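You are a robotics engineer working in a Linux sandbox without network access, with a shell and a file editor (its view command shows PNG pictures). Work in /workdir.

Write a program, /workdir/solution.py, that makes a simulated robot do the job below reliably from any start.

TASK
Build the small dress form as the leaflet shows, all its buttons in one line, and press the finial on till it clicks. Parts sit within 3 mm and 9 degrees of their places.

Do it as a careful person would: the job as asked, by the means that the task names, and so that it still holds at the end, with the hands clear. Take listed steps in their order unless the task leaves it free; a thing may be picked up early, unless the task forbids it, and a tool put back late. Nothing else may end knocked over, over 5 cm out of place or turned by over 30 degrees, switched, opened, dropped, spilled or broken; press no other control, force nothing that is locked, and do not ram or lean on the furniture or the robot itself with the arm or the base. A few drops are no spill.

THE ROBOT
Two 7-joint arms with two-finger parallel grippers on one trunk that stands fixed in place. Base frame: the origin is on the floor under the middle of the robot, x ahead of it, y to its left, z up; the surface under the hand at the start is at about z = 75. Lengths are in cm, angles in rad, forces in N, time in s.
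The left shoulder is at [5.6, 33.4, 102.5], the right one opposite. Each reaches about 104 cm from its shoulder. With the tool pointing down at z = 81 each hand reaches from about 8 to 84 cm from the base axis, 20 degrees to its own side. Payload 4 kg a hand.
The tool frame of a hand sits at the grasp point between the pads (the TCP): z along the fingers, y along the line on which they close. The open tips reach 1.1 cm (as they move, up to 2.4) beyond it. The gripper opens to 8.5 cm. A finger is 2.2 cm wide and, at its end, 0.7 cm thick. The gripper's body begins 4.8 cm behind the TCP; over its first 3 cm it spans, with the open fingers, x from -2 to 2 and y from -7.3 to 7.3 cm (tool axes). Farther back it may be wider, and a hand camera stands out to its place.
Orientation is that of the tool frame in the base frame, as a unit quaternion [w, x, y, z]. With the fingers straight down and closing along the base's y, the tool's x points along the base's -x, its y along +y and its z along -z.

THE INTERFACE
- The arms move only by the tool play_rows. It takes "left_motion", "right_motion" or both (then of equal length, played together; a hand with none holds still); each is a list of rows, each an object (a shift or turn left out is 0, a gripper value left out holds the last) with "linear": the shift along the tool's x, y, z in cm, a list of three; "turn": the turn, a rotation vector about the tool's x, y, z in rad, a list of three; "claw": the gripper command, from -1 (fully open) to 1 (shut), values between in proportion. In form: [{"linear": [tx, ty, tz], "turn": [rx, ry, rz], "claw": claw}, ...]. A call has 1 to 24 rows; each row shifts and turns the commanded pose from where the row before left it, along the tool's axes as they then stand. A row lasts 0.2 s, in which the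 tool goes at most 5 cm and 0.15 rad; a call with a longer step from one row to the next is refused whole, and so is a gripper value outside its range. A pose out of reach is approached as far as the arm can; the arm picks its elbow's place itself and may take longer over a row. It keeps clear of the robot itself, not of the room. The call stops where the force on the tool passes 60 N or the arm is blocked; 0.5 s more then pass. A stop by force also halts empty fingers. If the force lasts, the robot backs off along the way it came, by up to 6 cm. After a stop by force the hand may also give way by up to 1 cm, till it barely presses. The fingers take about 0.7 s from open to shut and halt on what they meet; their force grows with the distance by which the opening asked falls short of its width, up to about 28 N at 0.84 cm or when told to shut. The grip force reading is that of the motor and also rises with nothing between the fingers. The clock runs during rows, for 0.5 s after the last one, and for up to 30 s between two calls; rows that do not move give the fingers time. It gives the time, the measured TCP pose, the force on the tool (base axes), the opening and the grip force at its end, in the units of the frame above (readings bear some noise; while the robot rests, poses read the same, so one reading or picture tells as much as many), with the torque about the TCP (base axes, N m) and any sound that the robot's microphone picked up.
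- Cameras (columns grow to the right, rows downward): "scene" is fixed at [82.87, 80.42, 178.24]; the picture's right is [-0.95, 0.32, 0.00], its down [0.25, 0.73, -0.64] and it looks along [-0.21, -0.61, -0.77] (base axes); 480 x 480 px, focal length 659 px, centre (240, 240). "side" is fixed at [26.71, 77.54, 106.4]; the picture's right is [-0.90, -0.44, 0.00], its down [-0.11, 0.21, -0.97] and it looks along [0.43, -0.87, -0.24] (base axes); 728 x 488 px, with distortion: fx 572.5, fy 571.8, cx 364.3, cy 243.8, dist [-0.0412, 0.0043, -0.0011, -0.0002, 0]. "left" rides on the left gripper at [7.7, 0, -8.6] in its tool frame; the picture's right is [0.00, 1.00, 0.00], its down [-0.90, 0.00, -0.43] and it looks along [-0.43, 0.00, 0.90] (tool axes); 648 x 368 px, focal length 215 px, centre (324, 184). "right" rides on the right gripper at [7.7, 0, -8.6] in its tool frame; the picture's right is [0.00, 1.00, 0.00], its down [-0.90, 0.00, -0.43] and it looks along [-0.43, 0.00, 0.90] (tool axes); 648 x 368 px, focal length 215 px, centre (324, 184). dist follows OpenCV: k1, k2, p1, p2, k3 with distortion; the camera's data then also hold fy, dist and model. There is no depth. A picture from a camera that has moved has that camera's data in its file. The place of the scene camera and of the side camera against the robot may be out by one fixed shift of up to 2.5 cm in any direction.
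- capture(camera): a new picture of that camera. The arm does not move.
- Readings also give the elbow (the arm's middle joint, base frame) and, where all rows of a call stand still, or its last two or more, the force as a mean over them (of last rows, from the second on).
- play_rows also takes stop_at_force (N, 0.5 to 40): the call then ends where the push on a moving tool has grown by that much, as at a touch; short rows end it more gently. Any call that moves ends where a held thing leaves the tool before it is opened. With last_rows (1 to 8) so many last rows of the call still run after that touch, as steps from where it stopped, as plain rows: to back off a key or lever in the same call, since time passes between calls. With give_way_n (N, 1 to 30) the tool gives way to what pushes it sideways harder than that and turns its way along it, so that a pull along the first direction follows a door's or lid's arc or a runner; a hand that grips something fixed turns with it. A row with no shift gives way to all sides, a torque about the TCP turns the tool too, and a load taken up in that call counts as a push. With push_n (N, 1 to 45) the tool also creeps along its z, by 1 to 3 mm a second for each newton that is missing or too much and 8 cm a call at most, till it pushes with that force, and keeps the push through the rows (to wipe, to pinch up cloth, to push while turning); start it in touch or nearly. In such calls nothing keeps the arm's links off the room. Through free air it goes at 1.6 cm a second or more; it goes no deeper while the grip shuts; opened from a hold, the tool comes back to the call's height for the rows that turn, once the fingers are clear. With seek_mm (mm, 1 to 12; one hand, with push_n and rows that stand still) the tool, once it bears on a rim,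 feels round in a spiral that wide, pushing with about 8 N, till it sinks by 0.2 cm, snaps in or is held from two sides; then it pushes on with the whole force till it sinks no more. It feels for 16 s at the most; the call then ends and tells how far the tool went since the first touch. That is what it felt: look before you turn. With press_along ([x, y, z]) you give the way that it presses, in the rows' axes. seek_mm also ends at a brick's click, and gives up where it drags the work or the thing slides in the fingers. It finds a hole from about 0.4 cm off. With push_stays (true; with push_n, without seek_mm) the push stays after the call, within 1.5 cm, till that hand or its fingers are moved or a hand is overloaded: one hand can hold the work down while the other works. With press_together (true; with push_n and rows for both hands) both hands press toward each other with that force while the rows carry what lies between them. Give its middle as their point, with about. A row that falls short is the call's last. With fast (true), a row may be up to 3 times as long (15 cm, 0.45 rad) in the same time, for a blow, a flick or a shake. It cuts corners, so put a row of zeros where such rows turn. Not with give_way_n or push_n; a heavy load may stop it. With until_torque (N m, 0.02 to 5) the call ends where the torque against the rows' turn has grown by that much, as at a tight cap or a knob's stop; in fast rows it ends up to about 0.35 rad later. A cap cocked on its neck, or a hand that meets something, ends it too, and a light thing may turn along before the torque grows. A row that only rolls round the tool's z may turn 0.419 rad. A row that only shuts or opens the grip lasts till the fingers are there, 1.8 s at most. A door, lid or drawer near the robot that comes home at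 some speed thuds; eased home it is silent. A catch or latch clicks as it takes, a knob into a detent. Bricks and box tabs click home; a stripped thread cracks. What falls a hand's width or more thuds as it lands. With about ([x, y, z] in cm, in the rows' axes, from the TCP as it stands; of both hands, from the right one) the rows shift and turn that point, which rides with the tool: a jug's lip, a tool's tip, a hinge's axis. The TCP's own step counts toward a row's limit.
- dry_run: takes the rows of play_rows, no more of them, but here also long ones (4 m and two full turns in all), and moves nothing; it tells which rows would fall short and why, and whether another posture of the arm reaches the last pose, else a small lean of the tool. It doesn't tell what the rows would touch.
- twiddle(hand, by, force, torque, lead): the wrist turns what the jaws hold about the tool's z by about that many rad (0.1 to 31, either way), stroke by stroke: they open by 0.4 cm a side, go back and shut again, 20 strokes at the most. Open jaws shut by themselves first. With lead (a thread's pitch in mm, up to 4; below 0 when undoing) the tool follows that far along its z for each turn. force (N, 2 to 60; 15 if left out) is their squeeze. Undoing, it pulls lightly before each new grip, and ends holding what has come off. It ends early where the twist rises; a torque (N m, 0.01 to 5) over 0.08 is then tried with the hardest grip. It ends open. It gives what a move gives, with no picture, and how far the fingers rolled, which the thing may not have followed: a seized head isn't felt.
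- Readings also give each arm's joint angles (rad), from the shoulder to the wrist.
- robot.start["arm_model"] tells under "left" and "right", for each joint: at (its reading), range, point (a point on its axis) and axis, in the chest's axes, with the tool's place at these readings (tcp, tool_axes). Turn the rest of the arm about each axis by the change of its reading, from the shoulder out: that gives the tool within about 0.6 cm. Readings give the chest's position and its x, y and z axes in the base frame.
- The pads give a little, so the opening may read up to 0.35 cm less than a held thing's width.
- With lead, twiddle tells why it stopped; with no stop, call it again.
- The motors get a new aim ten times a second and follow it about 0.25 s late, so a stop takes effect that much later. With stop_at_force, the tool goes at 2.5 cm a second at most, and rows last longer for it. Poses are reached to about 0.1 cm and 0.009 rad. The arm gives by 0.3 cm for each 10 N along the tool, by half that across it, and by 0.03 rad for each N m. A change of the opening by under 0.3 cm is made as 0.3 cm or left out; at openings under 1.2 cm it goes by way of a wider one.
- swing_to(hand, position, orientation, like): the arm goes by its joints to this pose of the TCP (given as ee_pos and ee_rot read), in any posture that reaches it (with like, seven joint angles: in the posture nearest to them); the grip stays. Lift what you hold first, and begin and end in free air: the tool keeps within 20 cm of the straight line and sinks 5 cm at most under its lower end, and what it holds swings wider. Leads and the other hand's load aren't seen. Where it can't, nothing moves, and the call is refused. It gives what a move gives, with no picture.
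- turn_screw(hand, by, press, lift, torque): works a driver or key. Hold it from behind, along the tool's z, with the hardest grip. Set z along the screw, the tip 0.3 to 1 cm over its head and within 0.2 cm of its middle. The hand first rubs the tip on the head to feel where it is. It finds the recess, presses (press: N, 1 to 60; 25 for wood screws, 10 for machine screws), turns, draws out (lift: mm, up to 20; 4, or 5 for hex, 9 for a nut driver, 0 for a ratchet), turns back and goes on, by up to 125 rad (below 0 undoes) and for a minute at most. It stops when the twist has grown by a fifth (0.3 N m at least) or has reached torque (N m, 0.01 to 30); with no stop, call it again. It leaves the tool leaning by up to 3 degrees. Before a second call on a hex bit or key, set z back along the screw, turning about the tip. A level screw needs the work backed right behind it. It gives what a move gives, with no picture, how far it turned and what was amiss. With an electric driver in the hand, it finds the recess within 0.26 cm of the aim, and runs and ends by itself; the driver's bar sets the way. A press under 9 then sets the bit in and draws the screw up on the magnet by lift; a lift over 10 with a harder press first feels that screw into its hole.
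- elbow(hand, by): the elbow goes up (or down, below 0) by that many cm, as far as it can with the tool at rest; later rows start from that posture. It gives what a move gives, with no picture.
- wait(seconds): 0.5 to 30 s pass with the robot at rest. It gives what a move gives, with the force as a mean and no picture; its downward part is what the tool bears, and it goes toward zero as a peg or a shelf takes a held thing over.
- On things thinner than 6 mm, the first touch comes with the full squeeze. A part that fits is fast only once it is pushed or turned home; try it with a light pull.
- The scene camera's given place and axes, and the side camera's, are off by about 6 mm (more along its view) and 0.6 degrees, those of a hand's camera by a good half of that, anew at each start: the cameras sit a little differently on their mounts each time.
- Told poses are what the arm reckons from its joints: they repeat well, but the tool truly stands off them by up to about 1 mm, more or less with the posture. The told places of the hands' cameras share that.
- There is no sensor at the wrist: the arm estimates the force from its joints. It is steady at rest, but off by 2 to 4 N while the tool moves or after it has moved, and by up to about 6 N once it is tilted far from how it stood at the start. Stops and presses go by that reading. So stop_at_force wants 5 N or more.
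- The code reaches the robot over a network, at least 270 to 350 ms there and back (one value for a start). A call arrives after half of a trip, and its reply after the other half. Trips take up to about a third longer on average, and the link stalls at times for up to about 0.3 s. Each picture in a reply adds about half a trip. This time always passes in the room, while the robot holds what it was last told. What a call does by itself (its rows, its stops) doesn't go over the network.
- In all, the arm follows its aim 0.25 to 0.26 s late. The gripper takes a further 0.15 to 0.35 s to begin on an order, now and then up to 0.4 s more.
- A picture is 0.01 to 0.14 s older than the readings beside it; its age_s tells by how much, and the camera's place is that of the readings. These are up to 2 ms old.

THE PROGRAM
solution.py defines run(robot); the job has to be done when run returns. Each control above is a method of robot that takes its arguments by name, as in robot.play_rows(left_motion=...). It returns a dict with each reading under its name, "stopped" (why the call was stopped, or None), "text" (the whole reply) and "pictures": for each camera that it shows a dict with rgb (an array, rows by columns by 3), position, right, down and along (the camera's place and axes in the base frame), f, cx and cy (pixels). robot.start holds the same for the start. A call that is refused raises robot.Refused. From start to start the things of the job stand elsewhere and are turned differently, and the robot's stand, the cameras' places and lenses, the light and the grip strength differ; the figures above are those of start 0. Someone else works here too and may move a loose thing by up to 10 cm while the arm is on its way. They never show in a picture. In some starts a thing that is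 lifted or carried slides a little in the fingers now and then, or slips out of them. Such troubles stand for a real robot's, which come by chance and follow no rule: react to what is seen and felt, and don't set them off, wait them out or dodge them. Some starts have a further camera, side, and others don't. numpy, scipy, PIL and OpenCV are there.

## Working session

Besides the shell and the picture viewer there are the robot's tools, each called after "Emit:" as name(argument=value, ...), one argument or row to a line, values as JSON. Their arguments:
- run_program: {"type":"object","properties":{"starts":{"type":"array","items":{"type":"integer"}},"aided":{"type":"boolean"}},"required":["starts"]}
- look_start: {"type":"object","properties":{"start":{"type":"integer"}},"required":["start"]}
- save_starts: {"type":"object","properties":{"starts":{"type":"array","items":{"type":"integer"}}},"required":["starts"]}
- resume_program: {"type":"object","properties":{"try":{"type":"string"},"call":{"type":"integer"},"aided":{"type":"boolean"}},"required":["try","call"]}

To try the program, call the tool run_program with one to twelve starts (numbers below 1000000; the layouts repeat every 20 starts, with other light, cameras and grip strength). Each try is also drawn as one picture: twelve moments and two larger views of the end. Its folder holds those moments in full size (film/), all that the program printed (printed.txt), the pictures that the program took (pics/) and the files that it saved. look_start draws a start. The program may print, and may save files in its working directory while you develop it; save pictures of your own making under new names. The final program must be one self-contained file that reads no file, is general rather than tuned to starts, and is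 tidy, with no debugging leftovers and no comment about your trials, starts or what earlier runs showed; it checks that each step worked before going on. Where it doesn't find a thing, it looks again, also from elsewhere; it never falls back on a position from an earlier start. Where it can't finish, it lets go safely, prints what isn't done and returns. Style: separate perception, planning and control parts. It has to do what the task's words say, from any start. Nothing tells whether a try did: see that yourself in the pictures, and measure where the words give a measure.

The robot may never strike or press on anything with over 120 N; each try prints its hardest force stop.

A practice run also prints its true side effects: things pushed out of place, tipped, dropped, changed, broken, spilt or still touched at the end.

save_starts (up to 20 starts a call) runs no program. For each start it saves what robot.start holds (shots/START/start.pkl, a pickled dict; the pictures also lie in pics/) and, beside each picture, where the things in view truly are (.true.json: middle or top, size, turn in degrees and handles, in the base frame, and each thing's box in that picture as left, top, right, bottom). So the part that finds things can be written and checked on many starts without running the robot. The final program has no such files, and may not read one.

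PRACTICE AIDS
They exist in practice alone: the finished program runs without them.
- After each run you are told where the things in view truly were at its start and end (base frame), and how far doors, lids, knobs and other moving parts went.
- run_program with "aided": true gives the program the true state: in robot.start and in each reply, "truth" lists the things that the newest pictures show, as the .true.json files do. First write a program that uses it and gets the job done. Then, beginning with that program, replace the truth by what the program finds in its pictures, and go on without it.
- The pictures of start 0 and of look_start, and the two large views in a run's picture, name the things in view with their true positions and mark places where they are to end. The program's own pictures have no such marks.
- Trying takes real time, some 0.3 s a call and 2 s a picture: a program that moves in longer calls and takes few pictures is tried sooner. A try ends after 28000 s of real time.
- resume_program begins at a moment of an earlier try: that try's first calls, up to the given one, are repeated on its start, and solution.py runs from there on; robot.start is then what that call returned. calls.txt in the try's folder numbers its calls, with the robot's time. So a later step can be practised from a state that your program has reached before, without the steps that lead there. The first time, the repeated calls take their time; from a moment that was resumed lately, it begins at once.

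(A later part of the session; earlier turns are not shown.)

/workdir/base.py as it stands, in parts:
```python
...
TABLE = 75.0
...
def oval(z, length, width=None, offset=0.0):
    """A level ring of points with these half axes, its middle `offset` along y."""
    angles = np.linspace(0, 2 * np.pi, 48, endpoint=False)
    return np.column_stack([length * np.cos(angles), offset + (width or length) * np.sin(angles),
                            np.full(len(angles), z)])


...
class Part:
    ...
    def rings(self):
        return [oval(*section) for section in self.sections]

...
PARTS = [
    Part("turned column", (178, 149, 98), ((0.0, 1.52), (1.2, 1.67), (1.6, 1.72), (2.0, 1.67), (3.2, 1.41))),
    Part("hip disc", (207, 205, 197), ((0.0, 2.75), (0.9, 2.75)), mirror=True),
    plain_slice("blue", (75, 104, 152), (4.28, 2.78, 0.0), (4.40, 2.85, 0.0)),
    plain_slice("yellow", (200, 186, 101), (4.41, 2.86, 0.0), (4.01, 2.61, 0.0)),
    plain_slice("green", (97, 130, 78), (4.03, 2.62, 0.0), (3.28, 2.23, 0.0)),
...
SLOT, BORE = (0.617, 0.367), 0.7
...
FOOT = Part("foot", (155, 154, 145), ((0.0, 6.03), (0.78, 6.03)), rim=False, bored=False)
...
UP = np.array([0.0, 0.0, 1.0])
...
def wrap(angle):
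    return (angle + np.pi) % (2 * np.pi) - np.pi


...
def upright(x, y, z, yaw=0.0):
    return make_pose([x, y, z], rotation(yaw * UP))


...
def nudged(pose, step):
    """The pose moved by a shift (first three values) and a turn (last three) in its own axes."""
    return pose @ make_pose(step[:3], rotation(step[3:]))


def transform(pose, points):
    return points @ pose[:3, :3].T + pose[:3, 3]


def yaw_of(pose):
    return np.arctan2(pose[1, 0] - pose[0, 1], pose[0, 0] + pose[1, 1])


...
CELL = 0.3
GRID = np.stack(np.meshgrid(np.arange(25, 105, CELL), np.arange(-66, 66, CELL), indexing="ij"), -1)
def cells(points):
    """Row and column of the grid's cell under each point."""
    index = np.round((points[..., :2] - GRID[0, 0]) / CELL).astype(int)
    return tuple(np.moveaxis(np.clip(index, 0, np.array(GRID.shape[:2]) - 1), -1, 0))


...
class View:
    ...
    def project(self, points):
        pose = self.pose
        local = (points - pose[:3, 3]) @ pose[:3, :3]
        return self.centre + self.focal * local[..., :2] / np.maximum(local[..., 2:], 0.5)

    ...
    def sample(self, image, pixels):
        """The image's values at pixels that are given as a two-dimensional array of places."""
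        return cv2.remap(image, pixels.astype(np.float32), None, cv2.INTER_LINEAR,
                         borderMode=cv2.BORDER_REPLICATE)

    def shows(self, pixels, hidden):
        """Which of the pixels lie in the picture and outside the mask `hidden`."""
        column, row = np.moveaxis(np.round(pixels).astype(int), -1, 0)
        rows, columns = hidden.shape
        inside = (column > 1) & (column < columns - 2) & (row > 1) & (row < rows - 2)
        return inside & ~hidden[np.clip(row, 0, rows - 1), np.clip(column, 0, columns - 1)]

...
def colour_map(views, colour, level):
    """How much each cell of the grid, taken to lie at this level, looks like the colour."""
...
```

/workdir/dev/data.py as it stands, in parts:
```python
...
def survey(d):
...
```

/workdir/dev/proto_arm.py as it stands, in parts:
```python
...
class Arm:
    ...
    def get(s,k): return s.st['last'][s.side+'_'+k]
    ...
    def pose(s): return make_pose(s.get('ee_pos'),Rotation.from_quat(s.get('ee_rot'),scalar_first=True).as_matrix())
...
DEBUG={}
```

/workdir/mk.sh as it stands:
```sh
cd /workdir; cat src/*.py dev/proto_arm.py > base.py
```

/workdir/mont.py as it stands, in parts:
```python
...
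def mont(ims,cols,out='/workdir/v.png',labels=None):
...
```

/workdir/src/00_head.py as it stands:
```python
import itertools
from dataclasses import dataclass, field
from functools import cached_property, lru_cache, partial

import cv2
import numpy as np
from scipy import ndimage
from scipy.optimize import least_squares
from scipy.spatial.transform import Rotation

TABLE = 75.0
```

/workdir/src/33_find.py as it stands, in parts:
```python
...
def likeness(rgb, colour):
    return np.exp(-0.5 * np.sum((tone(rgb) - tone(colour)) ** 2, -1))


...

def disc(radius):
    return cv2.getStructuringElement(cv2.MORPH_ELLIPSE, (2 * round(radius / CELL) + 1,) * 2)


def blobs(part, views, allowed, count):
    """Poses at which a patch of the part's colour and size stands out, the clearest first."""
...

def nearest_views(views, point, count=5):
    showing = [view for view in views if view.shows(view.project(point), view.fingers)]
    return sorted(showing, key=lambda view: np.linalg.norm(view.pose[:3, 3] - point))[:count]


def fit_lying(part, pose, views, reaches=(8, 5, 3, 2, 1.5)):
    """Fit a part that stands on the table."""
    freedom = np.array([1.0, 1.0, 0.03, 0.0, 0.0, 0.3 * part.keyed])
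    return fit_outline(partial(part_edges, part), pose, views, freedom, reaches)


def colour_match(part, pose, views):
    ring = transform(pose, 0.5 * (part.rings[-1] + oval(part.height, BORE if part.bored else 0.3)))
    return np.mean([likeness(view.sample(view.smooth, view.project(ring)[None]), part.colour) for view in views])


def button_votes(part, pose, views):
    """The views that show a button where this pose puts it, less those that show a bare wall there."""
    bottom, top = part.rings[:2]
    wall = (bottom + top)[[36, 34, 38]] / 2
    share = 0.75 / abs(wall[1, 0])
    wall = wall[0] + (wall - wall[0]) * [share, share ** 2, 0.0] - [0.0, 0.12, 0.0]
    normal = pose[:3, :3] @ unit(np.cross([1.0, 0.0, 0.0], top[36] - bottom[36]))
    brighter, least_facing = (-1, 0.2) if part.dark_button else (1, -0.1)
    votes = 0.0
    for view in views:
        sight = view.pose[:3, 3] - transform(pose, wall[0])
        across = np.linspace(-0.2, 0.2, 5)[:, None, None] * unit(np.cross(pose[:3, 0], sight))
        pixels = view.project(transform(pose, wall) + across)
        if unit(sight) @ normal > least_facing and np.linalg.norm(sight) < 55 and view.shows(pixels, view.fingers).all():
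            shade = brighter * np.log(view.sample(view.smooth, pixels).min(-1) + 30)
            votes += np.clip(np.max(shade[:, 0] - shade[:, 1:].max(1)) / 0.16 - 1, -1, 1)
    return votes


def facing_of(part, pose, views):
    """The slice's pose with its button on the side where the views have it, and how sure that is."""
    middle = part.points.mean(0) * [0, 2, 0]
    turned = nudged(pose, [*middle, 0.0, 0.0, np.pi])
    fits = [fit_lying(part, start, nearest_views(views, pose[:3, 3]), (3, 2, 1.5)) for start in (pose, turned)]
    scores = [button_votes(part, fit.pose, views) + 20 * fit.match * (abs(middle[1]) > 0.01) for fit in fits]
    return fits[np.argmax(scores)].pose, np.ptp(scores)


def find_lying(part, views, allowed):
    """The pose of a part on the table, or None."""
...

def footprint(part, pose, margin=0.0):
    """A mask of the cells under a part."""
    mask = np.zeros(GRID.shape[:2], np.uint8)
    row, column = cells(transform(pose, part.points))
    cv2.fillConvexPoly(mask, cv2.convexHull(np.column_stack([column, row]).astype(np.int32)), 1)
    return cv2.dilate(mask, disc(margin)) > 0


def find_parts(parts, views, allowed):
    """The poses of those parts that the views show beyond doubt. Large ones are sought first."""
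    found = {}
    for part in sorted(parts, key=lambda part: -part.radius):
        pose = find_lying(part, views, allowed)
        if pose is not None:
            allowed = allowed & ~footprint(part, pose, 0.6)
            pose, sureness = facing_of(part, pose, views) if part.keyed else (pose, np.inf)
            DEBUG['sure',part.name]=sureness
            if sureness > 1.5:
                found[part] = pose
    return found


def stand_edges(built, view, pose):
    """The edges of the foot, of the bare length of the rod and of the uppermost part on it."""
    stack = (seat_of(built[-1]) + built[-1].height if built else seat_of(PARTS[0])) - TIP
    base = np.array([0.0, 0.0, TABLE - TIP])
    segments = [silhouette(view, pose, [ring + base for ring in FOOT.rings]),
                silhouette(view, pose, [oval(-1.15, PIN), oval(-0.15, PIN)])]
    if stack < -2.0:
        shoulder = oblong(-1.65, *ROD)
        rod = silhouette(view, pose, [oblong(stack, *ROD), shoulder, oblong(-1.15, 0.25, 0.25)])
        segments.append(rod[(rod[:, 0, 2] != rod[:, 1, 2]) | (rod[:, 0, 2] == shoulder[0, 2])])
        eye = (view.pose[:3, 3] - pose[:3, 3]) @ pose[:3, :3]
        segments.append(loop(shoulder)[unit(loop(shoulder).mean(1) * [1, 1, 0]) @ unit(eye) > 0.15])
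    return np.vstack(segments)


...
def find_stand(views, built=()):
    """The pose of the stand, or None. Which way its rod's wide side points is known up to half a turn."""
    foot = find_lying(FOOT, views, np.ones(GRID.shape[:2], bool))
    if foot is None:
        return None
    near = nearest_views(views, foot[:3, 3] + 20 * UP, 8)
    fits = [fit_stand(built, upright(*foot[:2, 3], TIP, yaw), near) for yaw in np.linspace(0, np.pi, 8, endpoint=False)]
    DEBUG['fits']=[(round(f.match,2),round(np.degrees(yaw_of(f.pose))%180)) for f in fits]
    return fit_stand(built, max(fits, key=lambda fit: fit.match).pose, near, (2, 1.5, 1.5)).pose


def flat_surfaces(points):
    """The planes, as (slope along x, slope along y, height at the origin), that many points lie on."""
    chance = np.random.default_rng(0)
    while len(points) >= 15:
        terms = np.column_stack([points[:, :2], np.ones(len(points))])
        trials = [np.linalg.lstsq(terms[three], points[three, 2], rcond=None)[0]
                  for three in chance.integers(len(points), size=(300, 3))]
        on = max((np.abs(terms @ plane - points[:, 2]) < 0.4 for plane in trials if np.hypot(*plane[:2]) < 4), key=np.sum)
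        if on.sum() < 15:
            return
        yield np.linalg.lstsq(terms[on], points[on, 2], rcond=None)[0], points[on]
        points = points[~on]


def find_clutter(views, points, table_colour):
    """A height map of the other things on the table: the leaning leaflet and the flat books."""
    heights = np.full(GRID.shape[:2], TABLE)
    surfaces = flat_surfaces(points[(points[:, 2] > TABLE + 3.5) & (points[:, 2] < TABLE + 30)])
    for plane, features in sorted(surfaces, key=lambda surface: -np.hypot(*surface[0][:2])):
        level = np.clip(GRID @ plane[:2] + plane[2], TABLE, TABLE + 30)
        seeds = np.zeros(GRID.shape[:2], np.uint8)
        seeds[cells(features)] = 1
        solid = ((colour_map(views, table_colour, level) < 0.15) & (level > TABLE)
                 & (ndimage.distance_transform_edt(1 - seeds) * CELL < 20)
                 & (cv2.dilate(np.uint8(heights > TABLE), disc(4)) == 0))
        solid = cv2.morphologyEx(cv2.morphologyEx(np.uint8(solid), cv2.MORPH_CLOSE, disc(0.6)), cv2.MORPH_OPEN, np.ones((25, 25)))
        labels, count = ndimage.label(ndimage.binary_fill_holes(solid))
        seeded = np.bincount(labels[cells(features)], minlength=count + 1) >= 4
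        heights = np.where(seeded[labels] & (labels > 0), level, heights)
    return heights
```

View /workdir/v.png

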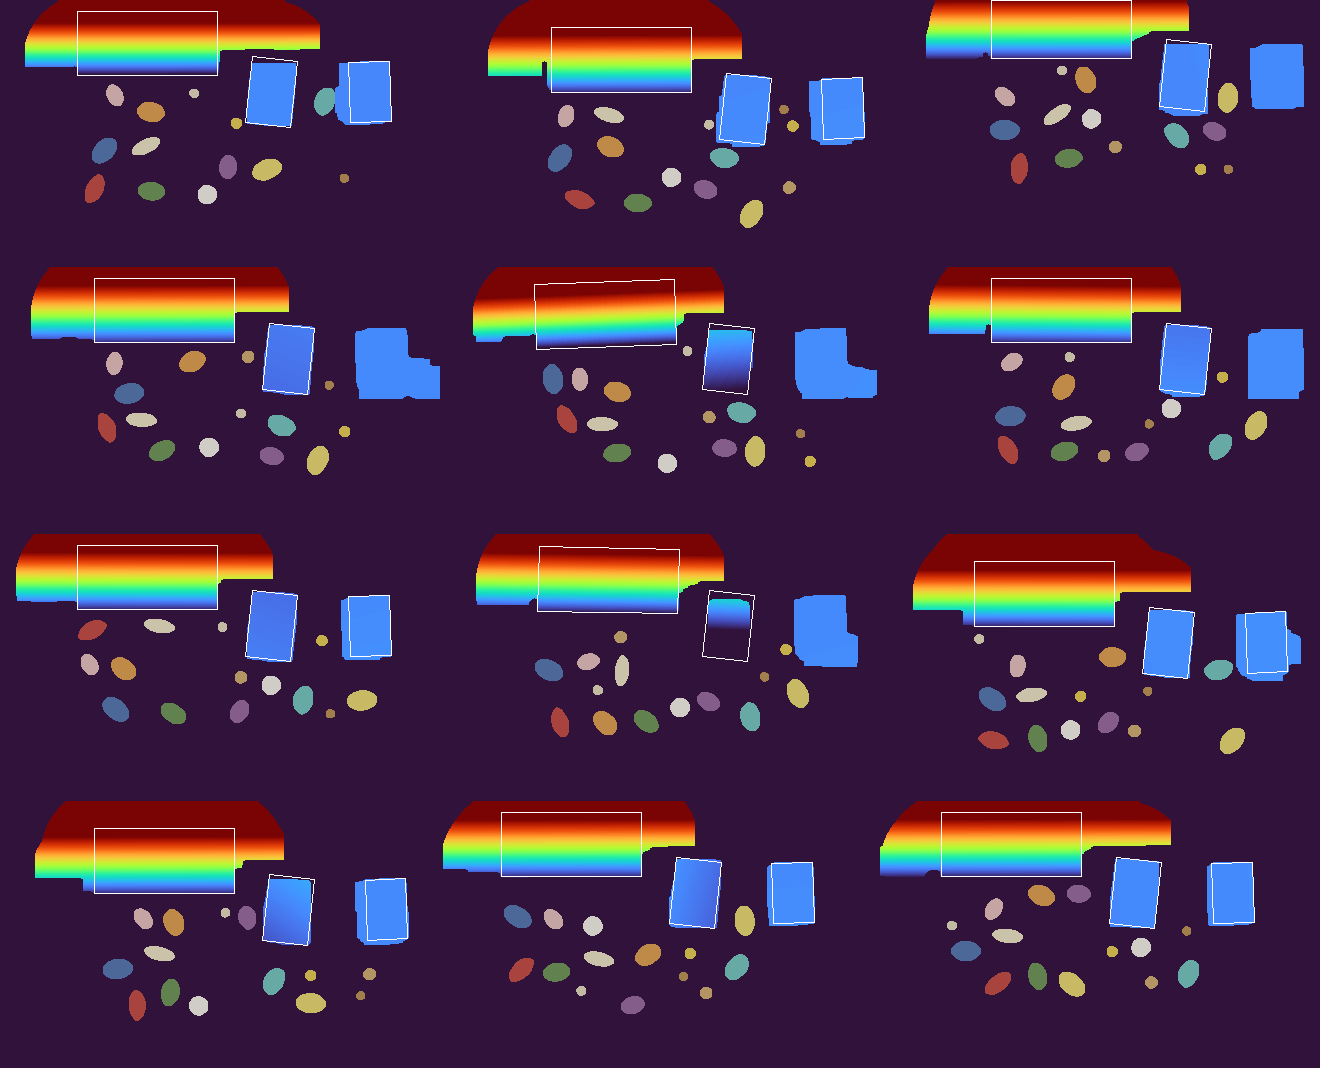

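```bash
cd /workdir && python - <<'E'
s=open('src/33_find.py').read()
i=s.index('def flat_surfaces'); j=s.index('def find_clutter')
s=s[:i]+'''def flat_surfaces(points):
    """The level or steep planes, as (slope along x, slope along y, height), that many points lie on."""
    chance = np.random.default_rng(0)
    while len(points) >= 15:
        terms = np.column_stack([points[:, :2], np.ones(len(points))])
        trials = [np.linalg.lstsq(terms[three], points[three, 2], rcond=None)[0]
                  for three in chance.integers(len(points), size=(500, 3))]
        trials = [plane for plane in trials if 0.8 < np.hypot(*plane[:2]) < 4]
        trials += [np.array([0.0, 0.0, z]) for z in np.arange(TABLE, TABLE + 30, 0.2)]
        plane = max(trials, key=lambda plane: np.sum(np.abs(terms @ plane - points[:, 2]) < 0.4))
        on = np.abs(terms @ plane - points[:, 2]) < 0.5
        if on.sum() < 15:
            return
        yield plane, points[on]
        points = points[~on]


'''+s[j:]
open('src/33_find.py','w').write(s)
E
sh mk.sh; cat > t.py <<'E'
from dev.data import *
import collections
R=collections.defaultdict(list); P=pickle.load(open('cloud.pkl','rb')); ims=[]
for d in RUNS:
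    V,T,B=survey(d)
    print(d[-7:],[(pl.round(2).tolist(),len(f)) for pl,f in flat_surfaces(P[d][(P[d][:,2]>78.5)&(P[d][:,2]<105)])])
    al=np.ones(GRID.shape[:2],bool)
    for p in sorted(PARTS+[FOOT],key=lambda p:-p.radius):
        t=T[NAME[p.name]]; got=False
        for i,po in enumerate(blobs(p,V,al,8)):
            W=nearest_views(V,po[:3,3]+UP)
            if not W: continue
            f=fit_lying(p,po,W); c=colour_match(p,f.pose,W); ok=np.linalg.norm(f.pose[:2,3]-t['centre'][:2])<.9
            R[p.name,ok].append((f.match,c,i,np.linalg.norm(po[:2,3]-t['centre'][:2]))); got|=ok
            if not ok and np.linalg.norm(po[:2,3]-t['centre'][:2])<2.5: print('   near miss',p.name,i,po[:2,3]-t['centre'][:2],round(f.match,2))
        if not got: print('  MISS',p.name)
        al&=~footprint(p,upright(*t['centre'][:2],75,np.radians(t['yaw'])),.6)
for p in PARTS+[FOOT]:
    a=np.array(R[p.name,True]); b=np.array(R[p.name,False]+[(0,0,0,0)])
    print('%-15s'%p.name,a.min(0)[:2],a.max(0)[2:],'false',b[np.argsort(-b[:,0])[:3],:2].ravel())
E
python t.py
```

```text
_start0 [([0.0, 0.0, 80.2], 757), ([1.76, -0.01, -69.44], 238), ([1.5, -0.01, -46.06], 24), ([1.76, -0.0, -70.27], 17)]
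_start1 [([0.0, 0.0, 80.2], 923), ([1.66, 0.0, -60.51], 233)]
  MISS turned column
start13 [([0.0, 0.0, 80.2], 635), ([1.7, 0.0, -55.72], 205)]
_start6 [([0.0, 0.0, 80.0], 407), ([1.74, -0.0, -76.51], 300), ([1.34, -0.04, -39.35], 24)]
start20 [([0.0, 0.0, 80.2], 690), ([1.74, 0.01, -67.26], 147), ([0.0, 0.0, 79.2], 20)]
start23 [([0.0, 0.0, 80.2], 756), ([1.71, 0.05, -63.14], 163), ([1.74, 0.08, -67.13], 16)]
start24 [([0.0, 0.0, 80.2], 496), ([1.73, -0.01, -66.38], 183), ([0.0, 0.0, 79.2], 16)]
start25 [([0.0, 0.0, 80.2], 910), ([1.75, -0.01, -68.71], 135), ([0.0, 0.0, 79.0], 17)]
start29 [([0.0, 0.0, 80.0], 712), ([1.69, -0.03, -61.68], 192), ([0.81, -0.01, 14.47], 17)]
start31 [([0.0, 0.0, 80.2], 718), ([1.76, 0.01, -60.27], 135)]
start35 [([0.0, 0.0, 80.2], 757), ([1.72, 0.0, -57.36], 153), ([1.75, -0.0, -60.01], 21)]
start37 [([0.0, 0.0, 80.2], 979), ([1.71, -0.0, -64.77], 196), ([0.0, 0.0, 79.4], 20)]
start39 [([0.0, 0.0, 80.2], 1059), ([1.68, -0.0, -62.52], 179)]
turned column   [0.64 0.52] [4.   0.58] false [0.4  0.34 0.35 0.22 0.35 0.28]
hip disc        [0.66 0.7 ] [0.   0.19] false [0.37 0.66 0.34 0.62 0.33 0.23]
blue slice      [0.7  0.52] [0.   0.51] false [0.16 0.04 0.   0.  ]
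yellow slice    [0.69 0.32] [1.   0.33] false [0.6  0.43 0.55 0.34 0.51 0.11]
green slice     [0.6  0.48] [0.   0.28] false [0.24 0.06 0.19 0.08 0.19 0.07]
pink slice      [0.68 0.76] [0.   0.22] false [0.43 0.22 0.42 0.31 0.39 0.37]
purple slice    [0.71 0.53] [0.   0.26] false [0.44 0.03 0.   0.  ]
orange slice    [0.62 0.28] [6.   0.25] false [0.36 0.24 0.3  0.23 0.29 0.26]
teal slice      [0.55 0.49] [0.   0.53] false [0.4  0.25 0.39 0.42 0.37 0.36]
red slice       [0.42 0.5 ] [2.   2.12] false [0.26 0.05 0.25 0.03 0.23 0.05]
shoulder slice  [0.64 0.72] [0.   0.52] false [0.47 0.38 0.39 0.51 0.36 0.79]
neck piece      [0.55 0.69] [2.  0.3] false [0.36 0.88 0.34 0.64 0.34 0.84]
neck ring       [0.71 0.21] [0.   0.25] false [0.41 0.05 0.38 0.03 0.35 0.07]
finial          [0.67 0.46] [1.   0.36] false [0.54 0.33 0.45 0.49 0.43 0.41]
foot            [0.58 0.58] [0.   0.68] false [0.35 0.54 0.33 0.17 0.32 0.18]
```

```bash
cd /workdir && cat > t.py <<'E'
from dev.data import *
ims=[]
for d,p in (('006_start1',PARTS[0]),('007_start24',PARTS[0]),('007_start31',PARTS[7])):
    V,T,B=survey('/workdir/runs/'+d); t=T[NAME[p.name]]; c=np.array(t['centre'])
    L=colour_map(V,p.colour,75+.8*p.height); r,q=cells(c)
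    ims.append(up(np.uint8(255*L[r-20:r+20,q-20:q+20]),4.5))
    for v in nearest_views(V,c,6):
        u=v.project(c); ims.append(up(cv2.getRectSubPix(v.rgb,(60,60),(float(u[0]),float(u[1])))[:,:,::-1],3))
    while len(ims)%7: ims.append(ims[-1]*0)
mont(ims,7)
E
python t.py
```

```text
(no output)
```

View /workdir/v.png

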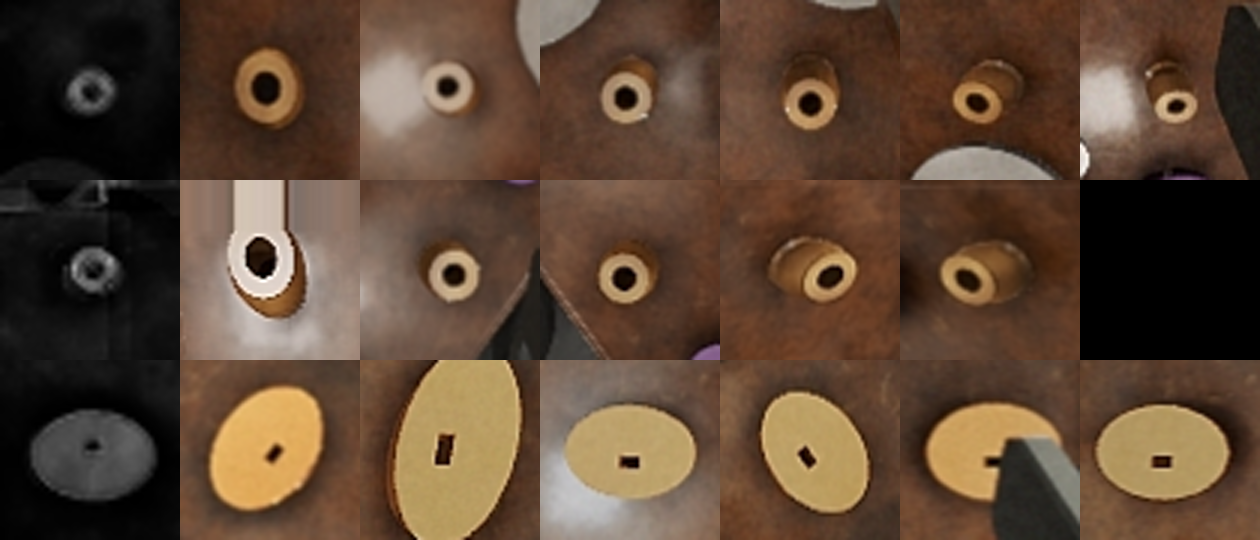

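```bash
cd /workdir && python - <<'E'
s=open('src/33_find.py').read()
def rep(a,b,new):
    global s
    i=s.index(a); j=s.index(b,i+5); s=s[:i]+new+'\n\n'+s[j:]
rep('def disc(','def nearest_views','''def disc(radius, hole=-1.0):
    """A round or ring-shaped kernel for the grid."""
    steps = CELL * np.arange(-round(radius / CELL), round(radius / CELL) + 1)
    distance = np.hypot(*np.meshgrid(steps, steps))
    return np.uint8((distance < radius + CELL / 2) & (distance > hole))


def blobs(part, views, allowed, count=6):
    """Poses at which a patch of the part's colour and size stands out, the clearest first."""
    level = colour_map(views, part.colour, TABLE + part.height * (1.0 if part.rim else 0.7))
    width = np.ptp(part.rings[-1 if part.rim else 0][:, 1]) / 2
    inner, outer = disc(width - 0.15, BORE if part.bored else -1.0), disc(part.radius + 1.5, part.radius + 0.5)
    score = cv2.filter2D(level, -1, inner / inner.sum()) - 1.5 * cv2.filter2D(level, -1, outer / outer.sum())
    score = np.where(allowed, score, 0.0)
    for _ in range(count):
        peak = np.unravel_index(np.argmax(score), score.shape)
        if score[peak] < 0.03:
            return
        near = np.linalg.norm(GRID - GRID[peak], axis=2) < part.radius + 0.6
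        score[near] = 0.0
        middle = np.average(GRID[near], 0, level[near] ** 2)
        spread = np.cov(GRID[near].T, aweights=level[near] ** 2)
        yield upright(*middle, TABLE, 0.5 * np.arctan2(2 * spread[0, 1], spread[0, 0] - spread[1, 1]))
''')
rep('def colour_match(','def button_votes','''def resemblance(part, fit, views):
    """From 0 to 1: how well the outline, the colour and the hole bear out a fitted pose."""
    inner = oval(part.height, BORE if part.bored else 0.3)
    spots = transform(fit.pose, np.vstack([(part.rings[-1] + inner) / 2, [0.0, 0.0, part.height]]))
    colour, hole = [], []
    for view in views:
        pixels = view.project(spots)
        shown = view.shows(pixels, view.fingers)
        if shown[-1] and shown.mean() > 0.5:
            samples = view.sample(view.smooth, pixels[None])[0][shown]
            colour.append(np.mean(likeness(samples[:-1], part.colour)))
            hole.append(np.clip(4 * (0.85 - samples[-1].sum() / np.median(samples[:-1].sum(1) + 1)), 0, 1))
    if not colour:
        return 0.0
    hole_fits = 1.0 if part is FOOT else np.mean(hole) if part.bored else 1 - np.mean(hole)
    return fit.match * np.mean(colour) ** 0.3 * (0.5 + 0.5 * hole_fits)
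''')
rep('def facing_of(','def footprint','''def half_turned(part, pose):
    """The pose that gives nearly the same outline with the button on the other side."""
    return nudged(pose, [0.0, 2 * part.rings[-1][:, 1].mean(), 0.0, 0.0, 0.0, np.pi])


def facing_of(part, pose, views):
    """The slice's pose with its button on the side where the views have it, and how sure that is."""
    near = nearest_views(views, pose[:3, 3])
    fits = [fit_lying(part, start, near, (3, 2, 1.5)) for start in (pose, half_turned(part, pose))]
    lopsided = abs(part.points[:, 1].mean()) > 0.01
    scores = [button_votes(part, fit.pose, views) + 15 * lopsided * resemblance(part, fit, near) for fit in fits]
    return fits[np.argmax(scores)].pose, np.ptp(scores)


def sightings(part, views, allowed):
    """Places on the table where the part may be, as (resemblance, pose)."""
    for blob in blobs(part, views, allowed):
        near = nearest_views(views, blob[:3, 3] + UP)
        if near:
            fits = [fit_lying(part, blob, near)]
            if part.keyed and fits[0].match > 0.35:
                fits.append(fit_lying(part, half_turned(part, fits[0].pose), near, (3, 2, 1.5)))
            yield max(((resemblance(part, fit, near), fit.pose) for fit in fits), key=itemgetter(0))
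''')
rep('def find_parts(','def stand_edges','''def find_parts(parts, views, allowed):
    """The poses of those parts that the views show. The clearest sightings take their places first."""
    found = {}
    for least in (0.6, 0.5, 0.42):
        options = [(score, part, pose) for part in parts if part not in found
                   for score, pose in sightings(part, views, allowed)]
        for score, part, pose in sorted(options, key=itemgetter(0), reverse=True):
            if score > least and part not in found and allowed[cells(pose[:3, 3])]:
                found[part] = pose
                DEBUG[part.name]=score
                allowed = allowed & ~footprint(part, pose, 0.6)
            elif allowed[cells(pose[:3, 3])] and part in found: DEBUG['false',part.name]=max(score,DEBUG.get(('false',part.name),0))
    return found
''')
s=s.replace("""    foot = find_lying(FOOT, views, np.ones(GRID.shape[:2], bool))
    if foot is None:""","""    foot = find_parts([FOOT], views, np.ones(GRID.shape[:2], bool)).get(FOOT)
    if foot is None:""")
s=s.replace("""        on = np.abs(terms @ plane - points[:, 2]) < 0.5
        if on.sum() < 15:
            return
        yield plane, points[on]
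        points = points[~on]""","""        off = np.abs(terms @ plane - points[:, 2])
        if np.sum(off < 0.5) < 25:
            return
        yield plane, points[off < 0.5]
        points = points[off > 1.5 + np.hypot(*plane[:2])]""").replace("while len(points) >= 15","while len(points) >= 25")
open('src/33_find.py','w').write(s)
E
sed -i 's/^from functools import.*/&\nfrom operator import itemgetter/' src/00_head.py
sh mk.sh; cat > dev/evalfind.py <<'E'
import sys; sys.path.insert(0,'/workdir')
from dev.data import *
import collections
R=collections.defaultdict(list); P=pickle.load(open('cloud.pkl','rb')); ims=[]
for d in RUNS:
    V,T,B=survey(d); t0=time.time(); DEBUG.clear()
    F=find_parts(PARTS+[FOOT],V,np.ones(GRID.shape[:2],bool))
    print(d[-7:],round(time.time()-t0,1),[(pl.round(2).tolist(),len(f)) for pl,f in flat_surfaces(P[d][(P[d][:,2]>78.5)&(P[d][:,2]<105)])])
    for p in PARTS+[FOOT]:
        t=T[NAME[p.name]]
        if p not in F: print('  MISS',p.name); continue
        po,sure=facing_of(p,F[p],V) if p.keyed else (F[p],9)
        c=transform(po,(p.points.max(0)+p.points.min(0))/2)
        R[p.name].append((DEBUG[p.name],DEBUG.get(('false',p.name),0),sure,np.linalg.norm(c[:2]-t['centre'][:2]),abs(np.degrees(wrap(yaw_of(po)-np.radians(t['yaw']))))*p.keyed))
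for n,r in R.items(): print('%-15s'%n,np.min(r,0),np.max(r,0))
E
python dev/evalfind.py
```

```text
_start0 6.2 [([0.0, 0.0, 80.2], 757), ([1.79, -0.02, -71.78], 223)]
_start1 5.1 [([0.0, 0.0, 80.2], 923), ([1.76, 0.01, -69.49], 203)]
start13 5.9 [([0.0, 0.0, 80.2], 635), ([1.71, 0.0, -55.96], 198)]
_start6 4.7 [([0.0, 0.0, 80.0], 407), ([1.71, -0.0, -74.01], 267)]
start20 4.7 [([0.0, 0.0, 80.2], 690), ([1.76, 0.01, -68.85], 129)]
start23 5.1 [([0.0, 0.0, 80.2], 756), ([1.72, 0.05, -63.98], 149)]
start24 5.4 [([0.0, 0.0, 80.2], 496), ([1.73, -0.01, -66.2], 173)]
  MISS neck ring
start25 5.0 [([0.0, 0.0, 80.2], 910), ([1.76, -0.0, -69.29], 119)]
start29 6.0 [([0.0, 0.0, 80.0], 712), ([1.72, -0.03, -64.01], 166)]
start31 4.9 [([0.0, 0.0, 80.2], 718), ([1.71, 0.0, -56.6], 120)]
start35 4.9 [([0.0, 0.0, 80.2], 757), ([1.71, 0.01, -56.36], 141)]
start37 4.7 [([0.0, 0.0, 80.2], 979), ([1.73, 0.0, -67.06], 174)]
start39 4.8 [([0.0, 0.0, 80.2], 1059), ([1.7, 0.0, -64.49], 158)]
turned column   [0.52 0.11 9.   0.04 0.  ] [0.81 0.15 9.   0.16 0.  ]
hip disc        [0.61 0.07 9.   0.01 0.  ] [0.92 0.17 9.   0.23 0.  ]
blue slice      [0.62 0.   3.   0.01 0.  ] [0.85 0.04 7.81 0.23 0.63]
yellow slice    [0.67 0.04 4.   0.03 0.02] [0.96 0.11 7.61 0.21 0.73]
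green slice     [0.59 0.   4.76 0.04 0.02] [ 0.85  0.06 10.    0.22  1.82]
pink slice      [0.66 0.07 5.59 0.04 0.05] [0.94 0.16 9.8  0.22 3.27]
purple slice    [0.53 0.   5.11 0.01 0.19] [ 0.87  0.   11.78  0.21  1.29]
orange slice    [0.6  0.06 6.33 0.02 0.18] [ 0.83  0.15 10.46  0.22  2.52]
teal slice      [ 0.57  0.09 10.8   0.06  0.01] [ 0.87  0.14 17.58  0.19  0.75]
red slice       [0.52 0.   5.33 0.03 0.01] [ 0.85  0.08 11.14  0.19  0.75]
shoulder slice  [0.64 0.07 1.   0.04 0.03] [0.89 0.17 5.   0.2  0.6 ]
neck piece      [0.5  0.08 9.   0.04 0.  ] [0.89 0.22 9.   0.21 0.  ]
neck ring       [0.49 0.   9.   0.02 0.  ] [0.86 0.08 9.   0.21 0.  ]
finial          [0.59 0.2  9.   0.04 0.  ] [0.84 0.39 9.   0.17 0.  ]
foot            [0.55 0.07 9.   0.01 0.  ] [0.8  0.28 9.   0.17 0.  ]
```

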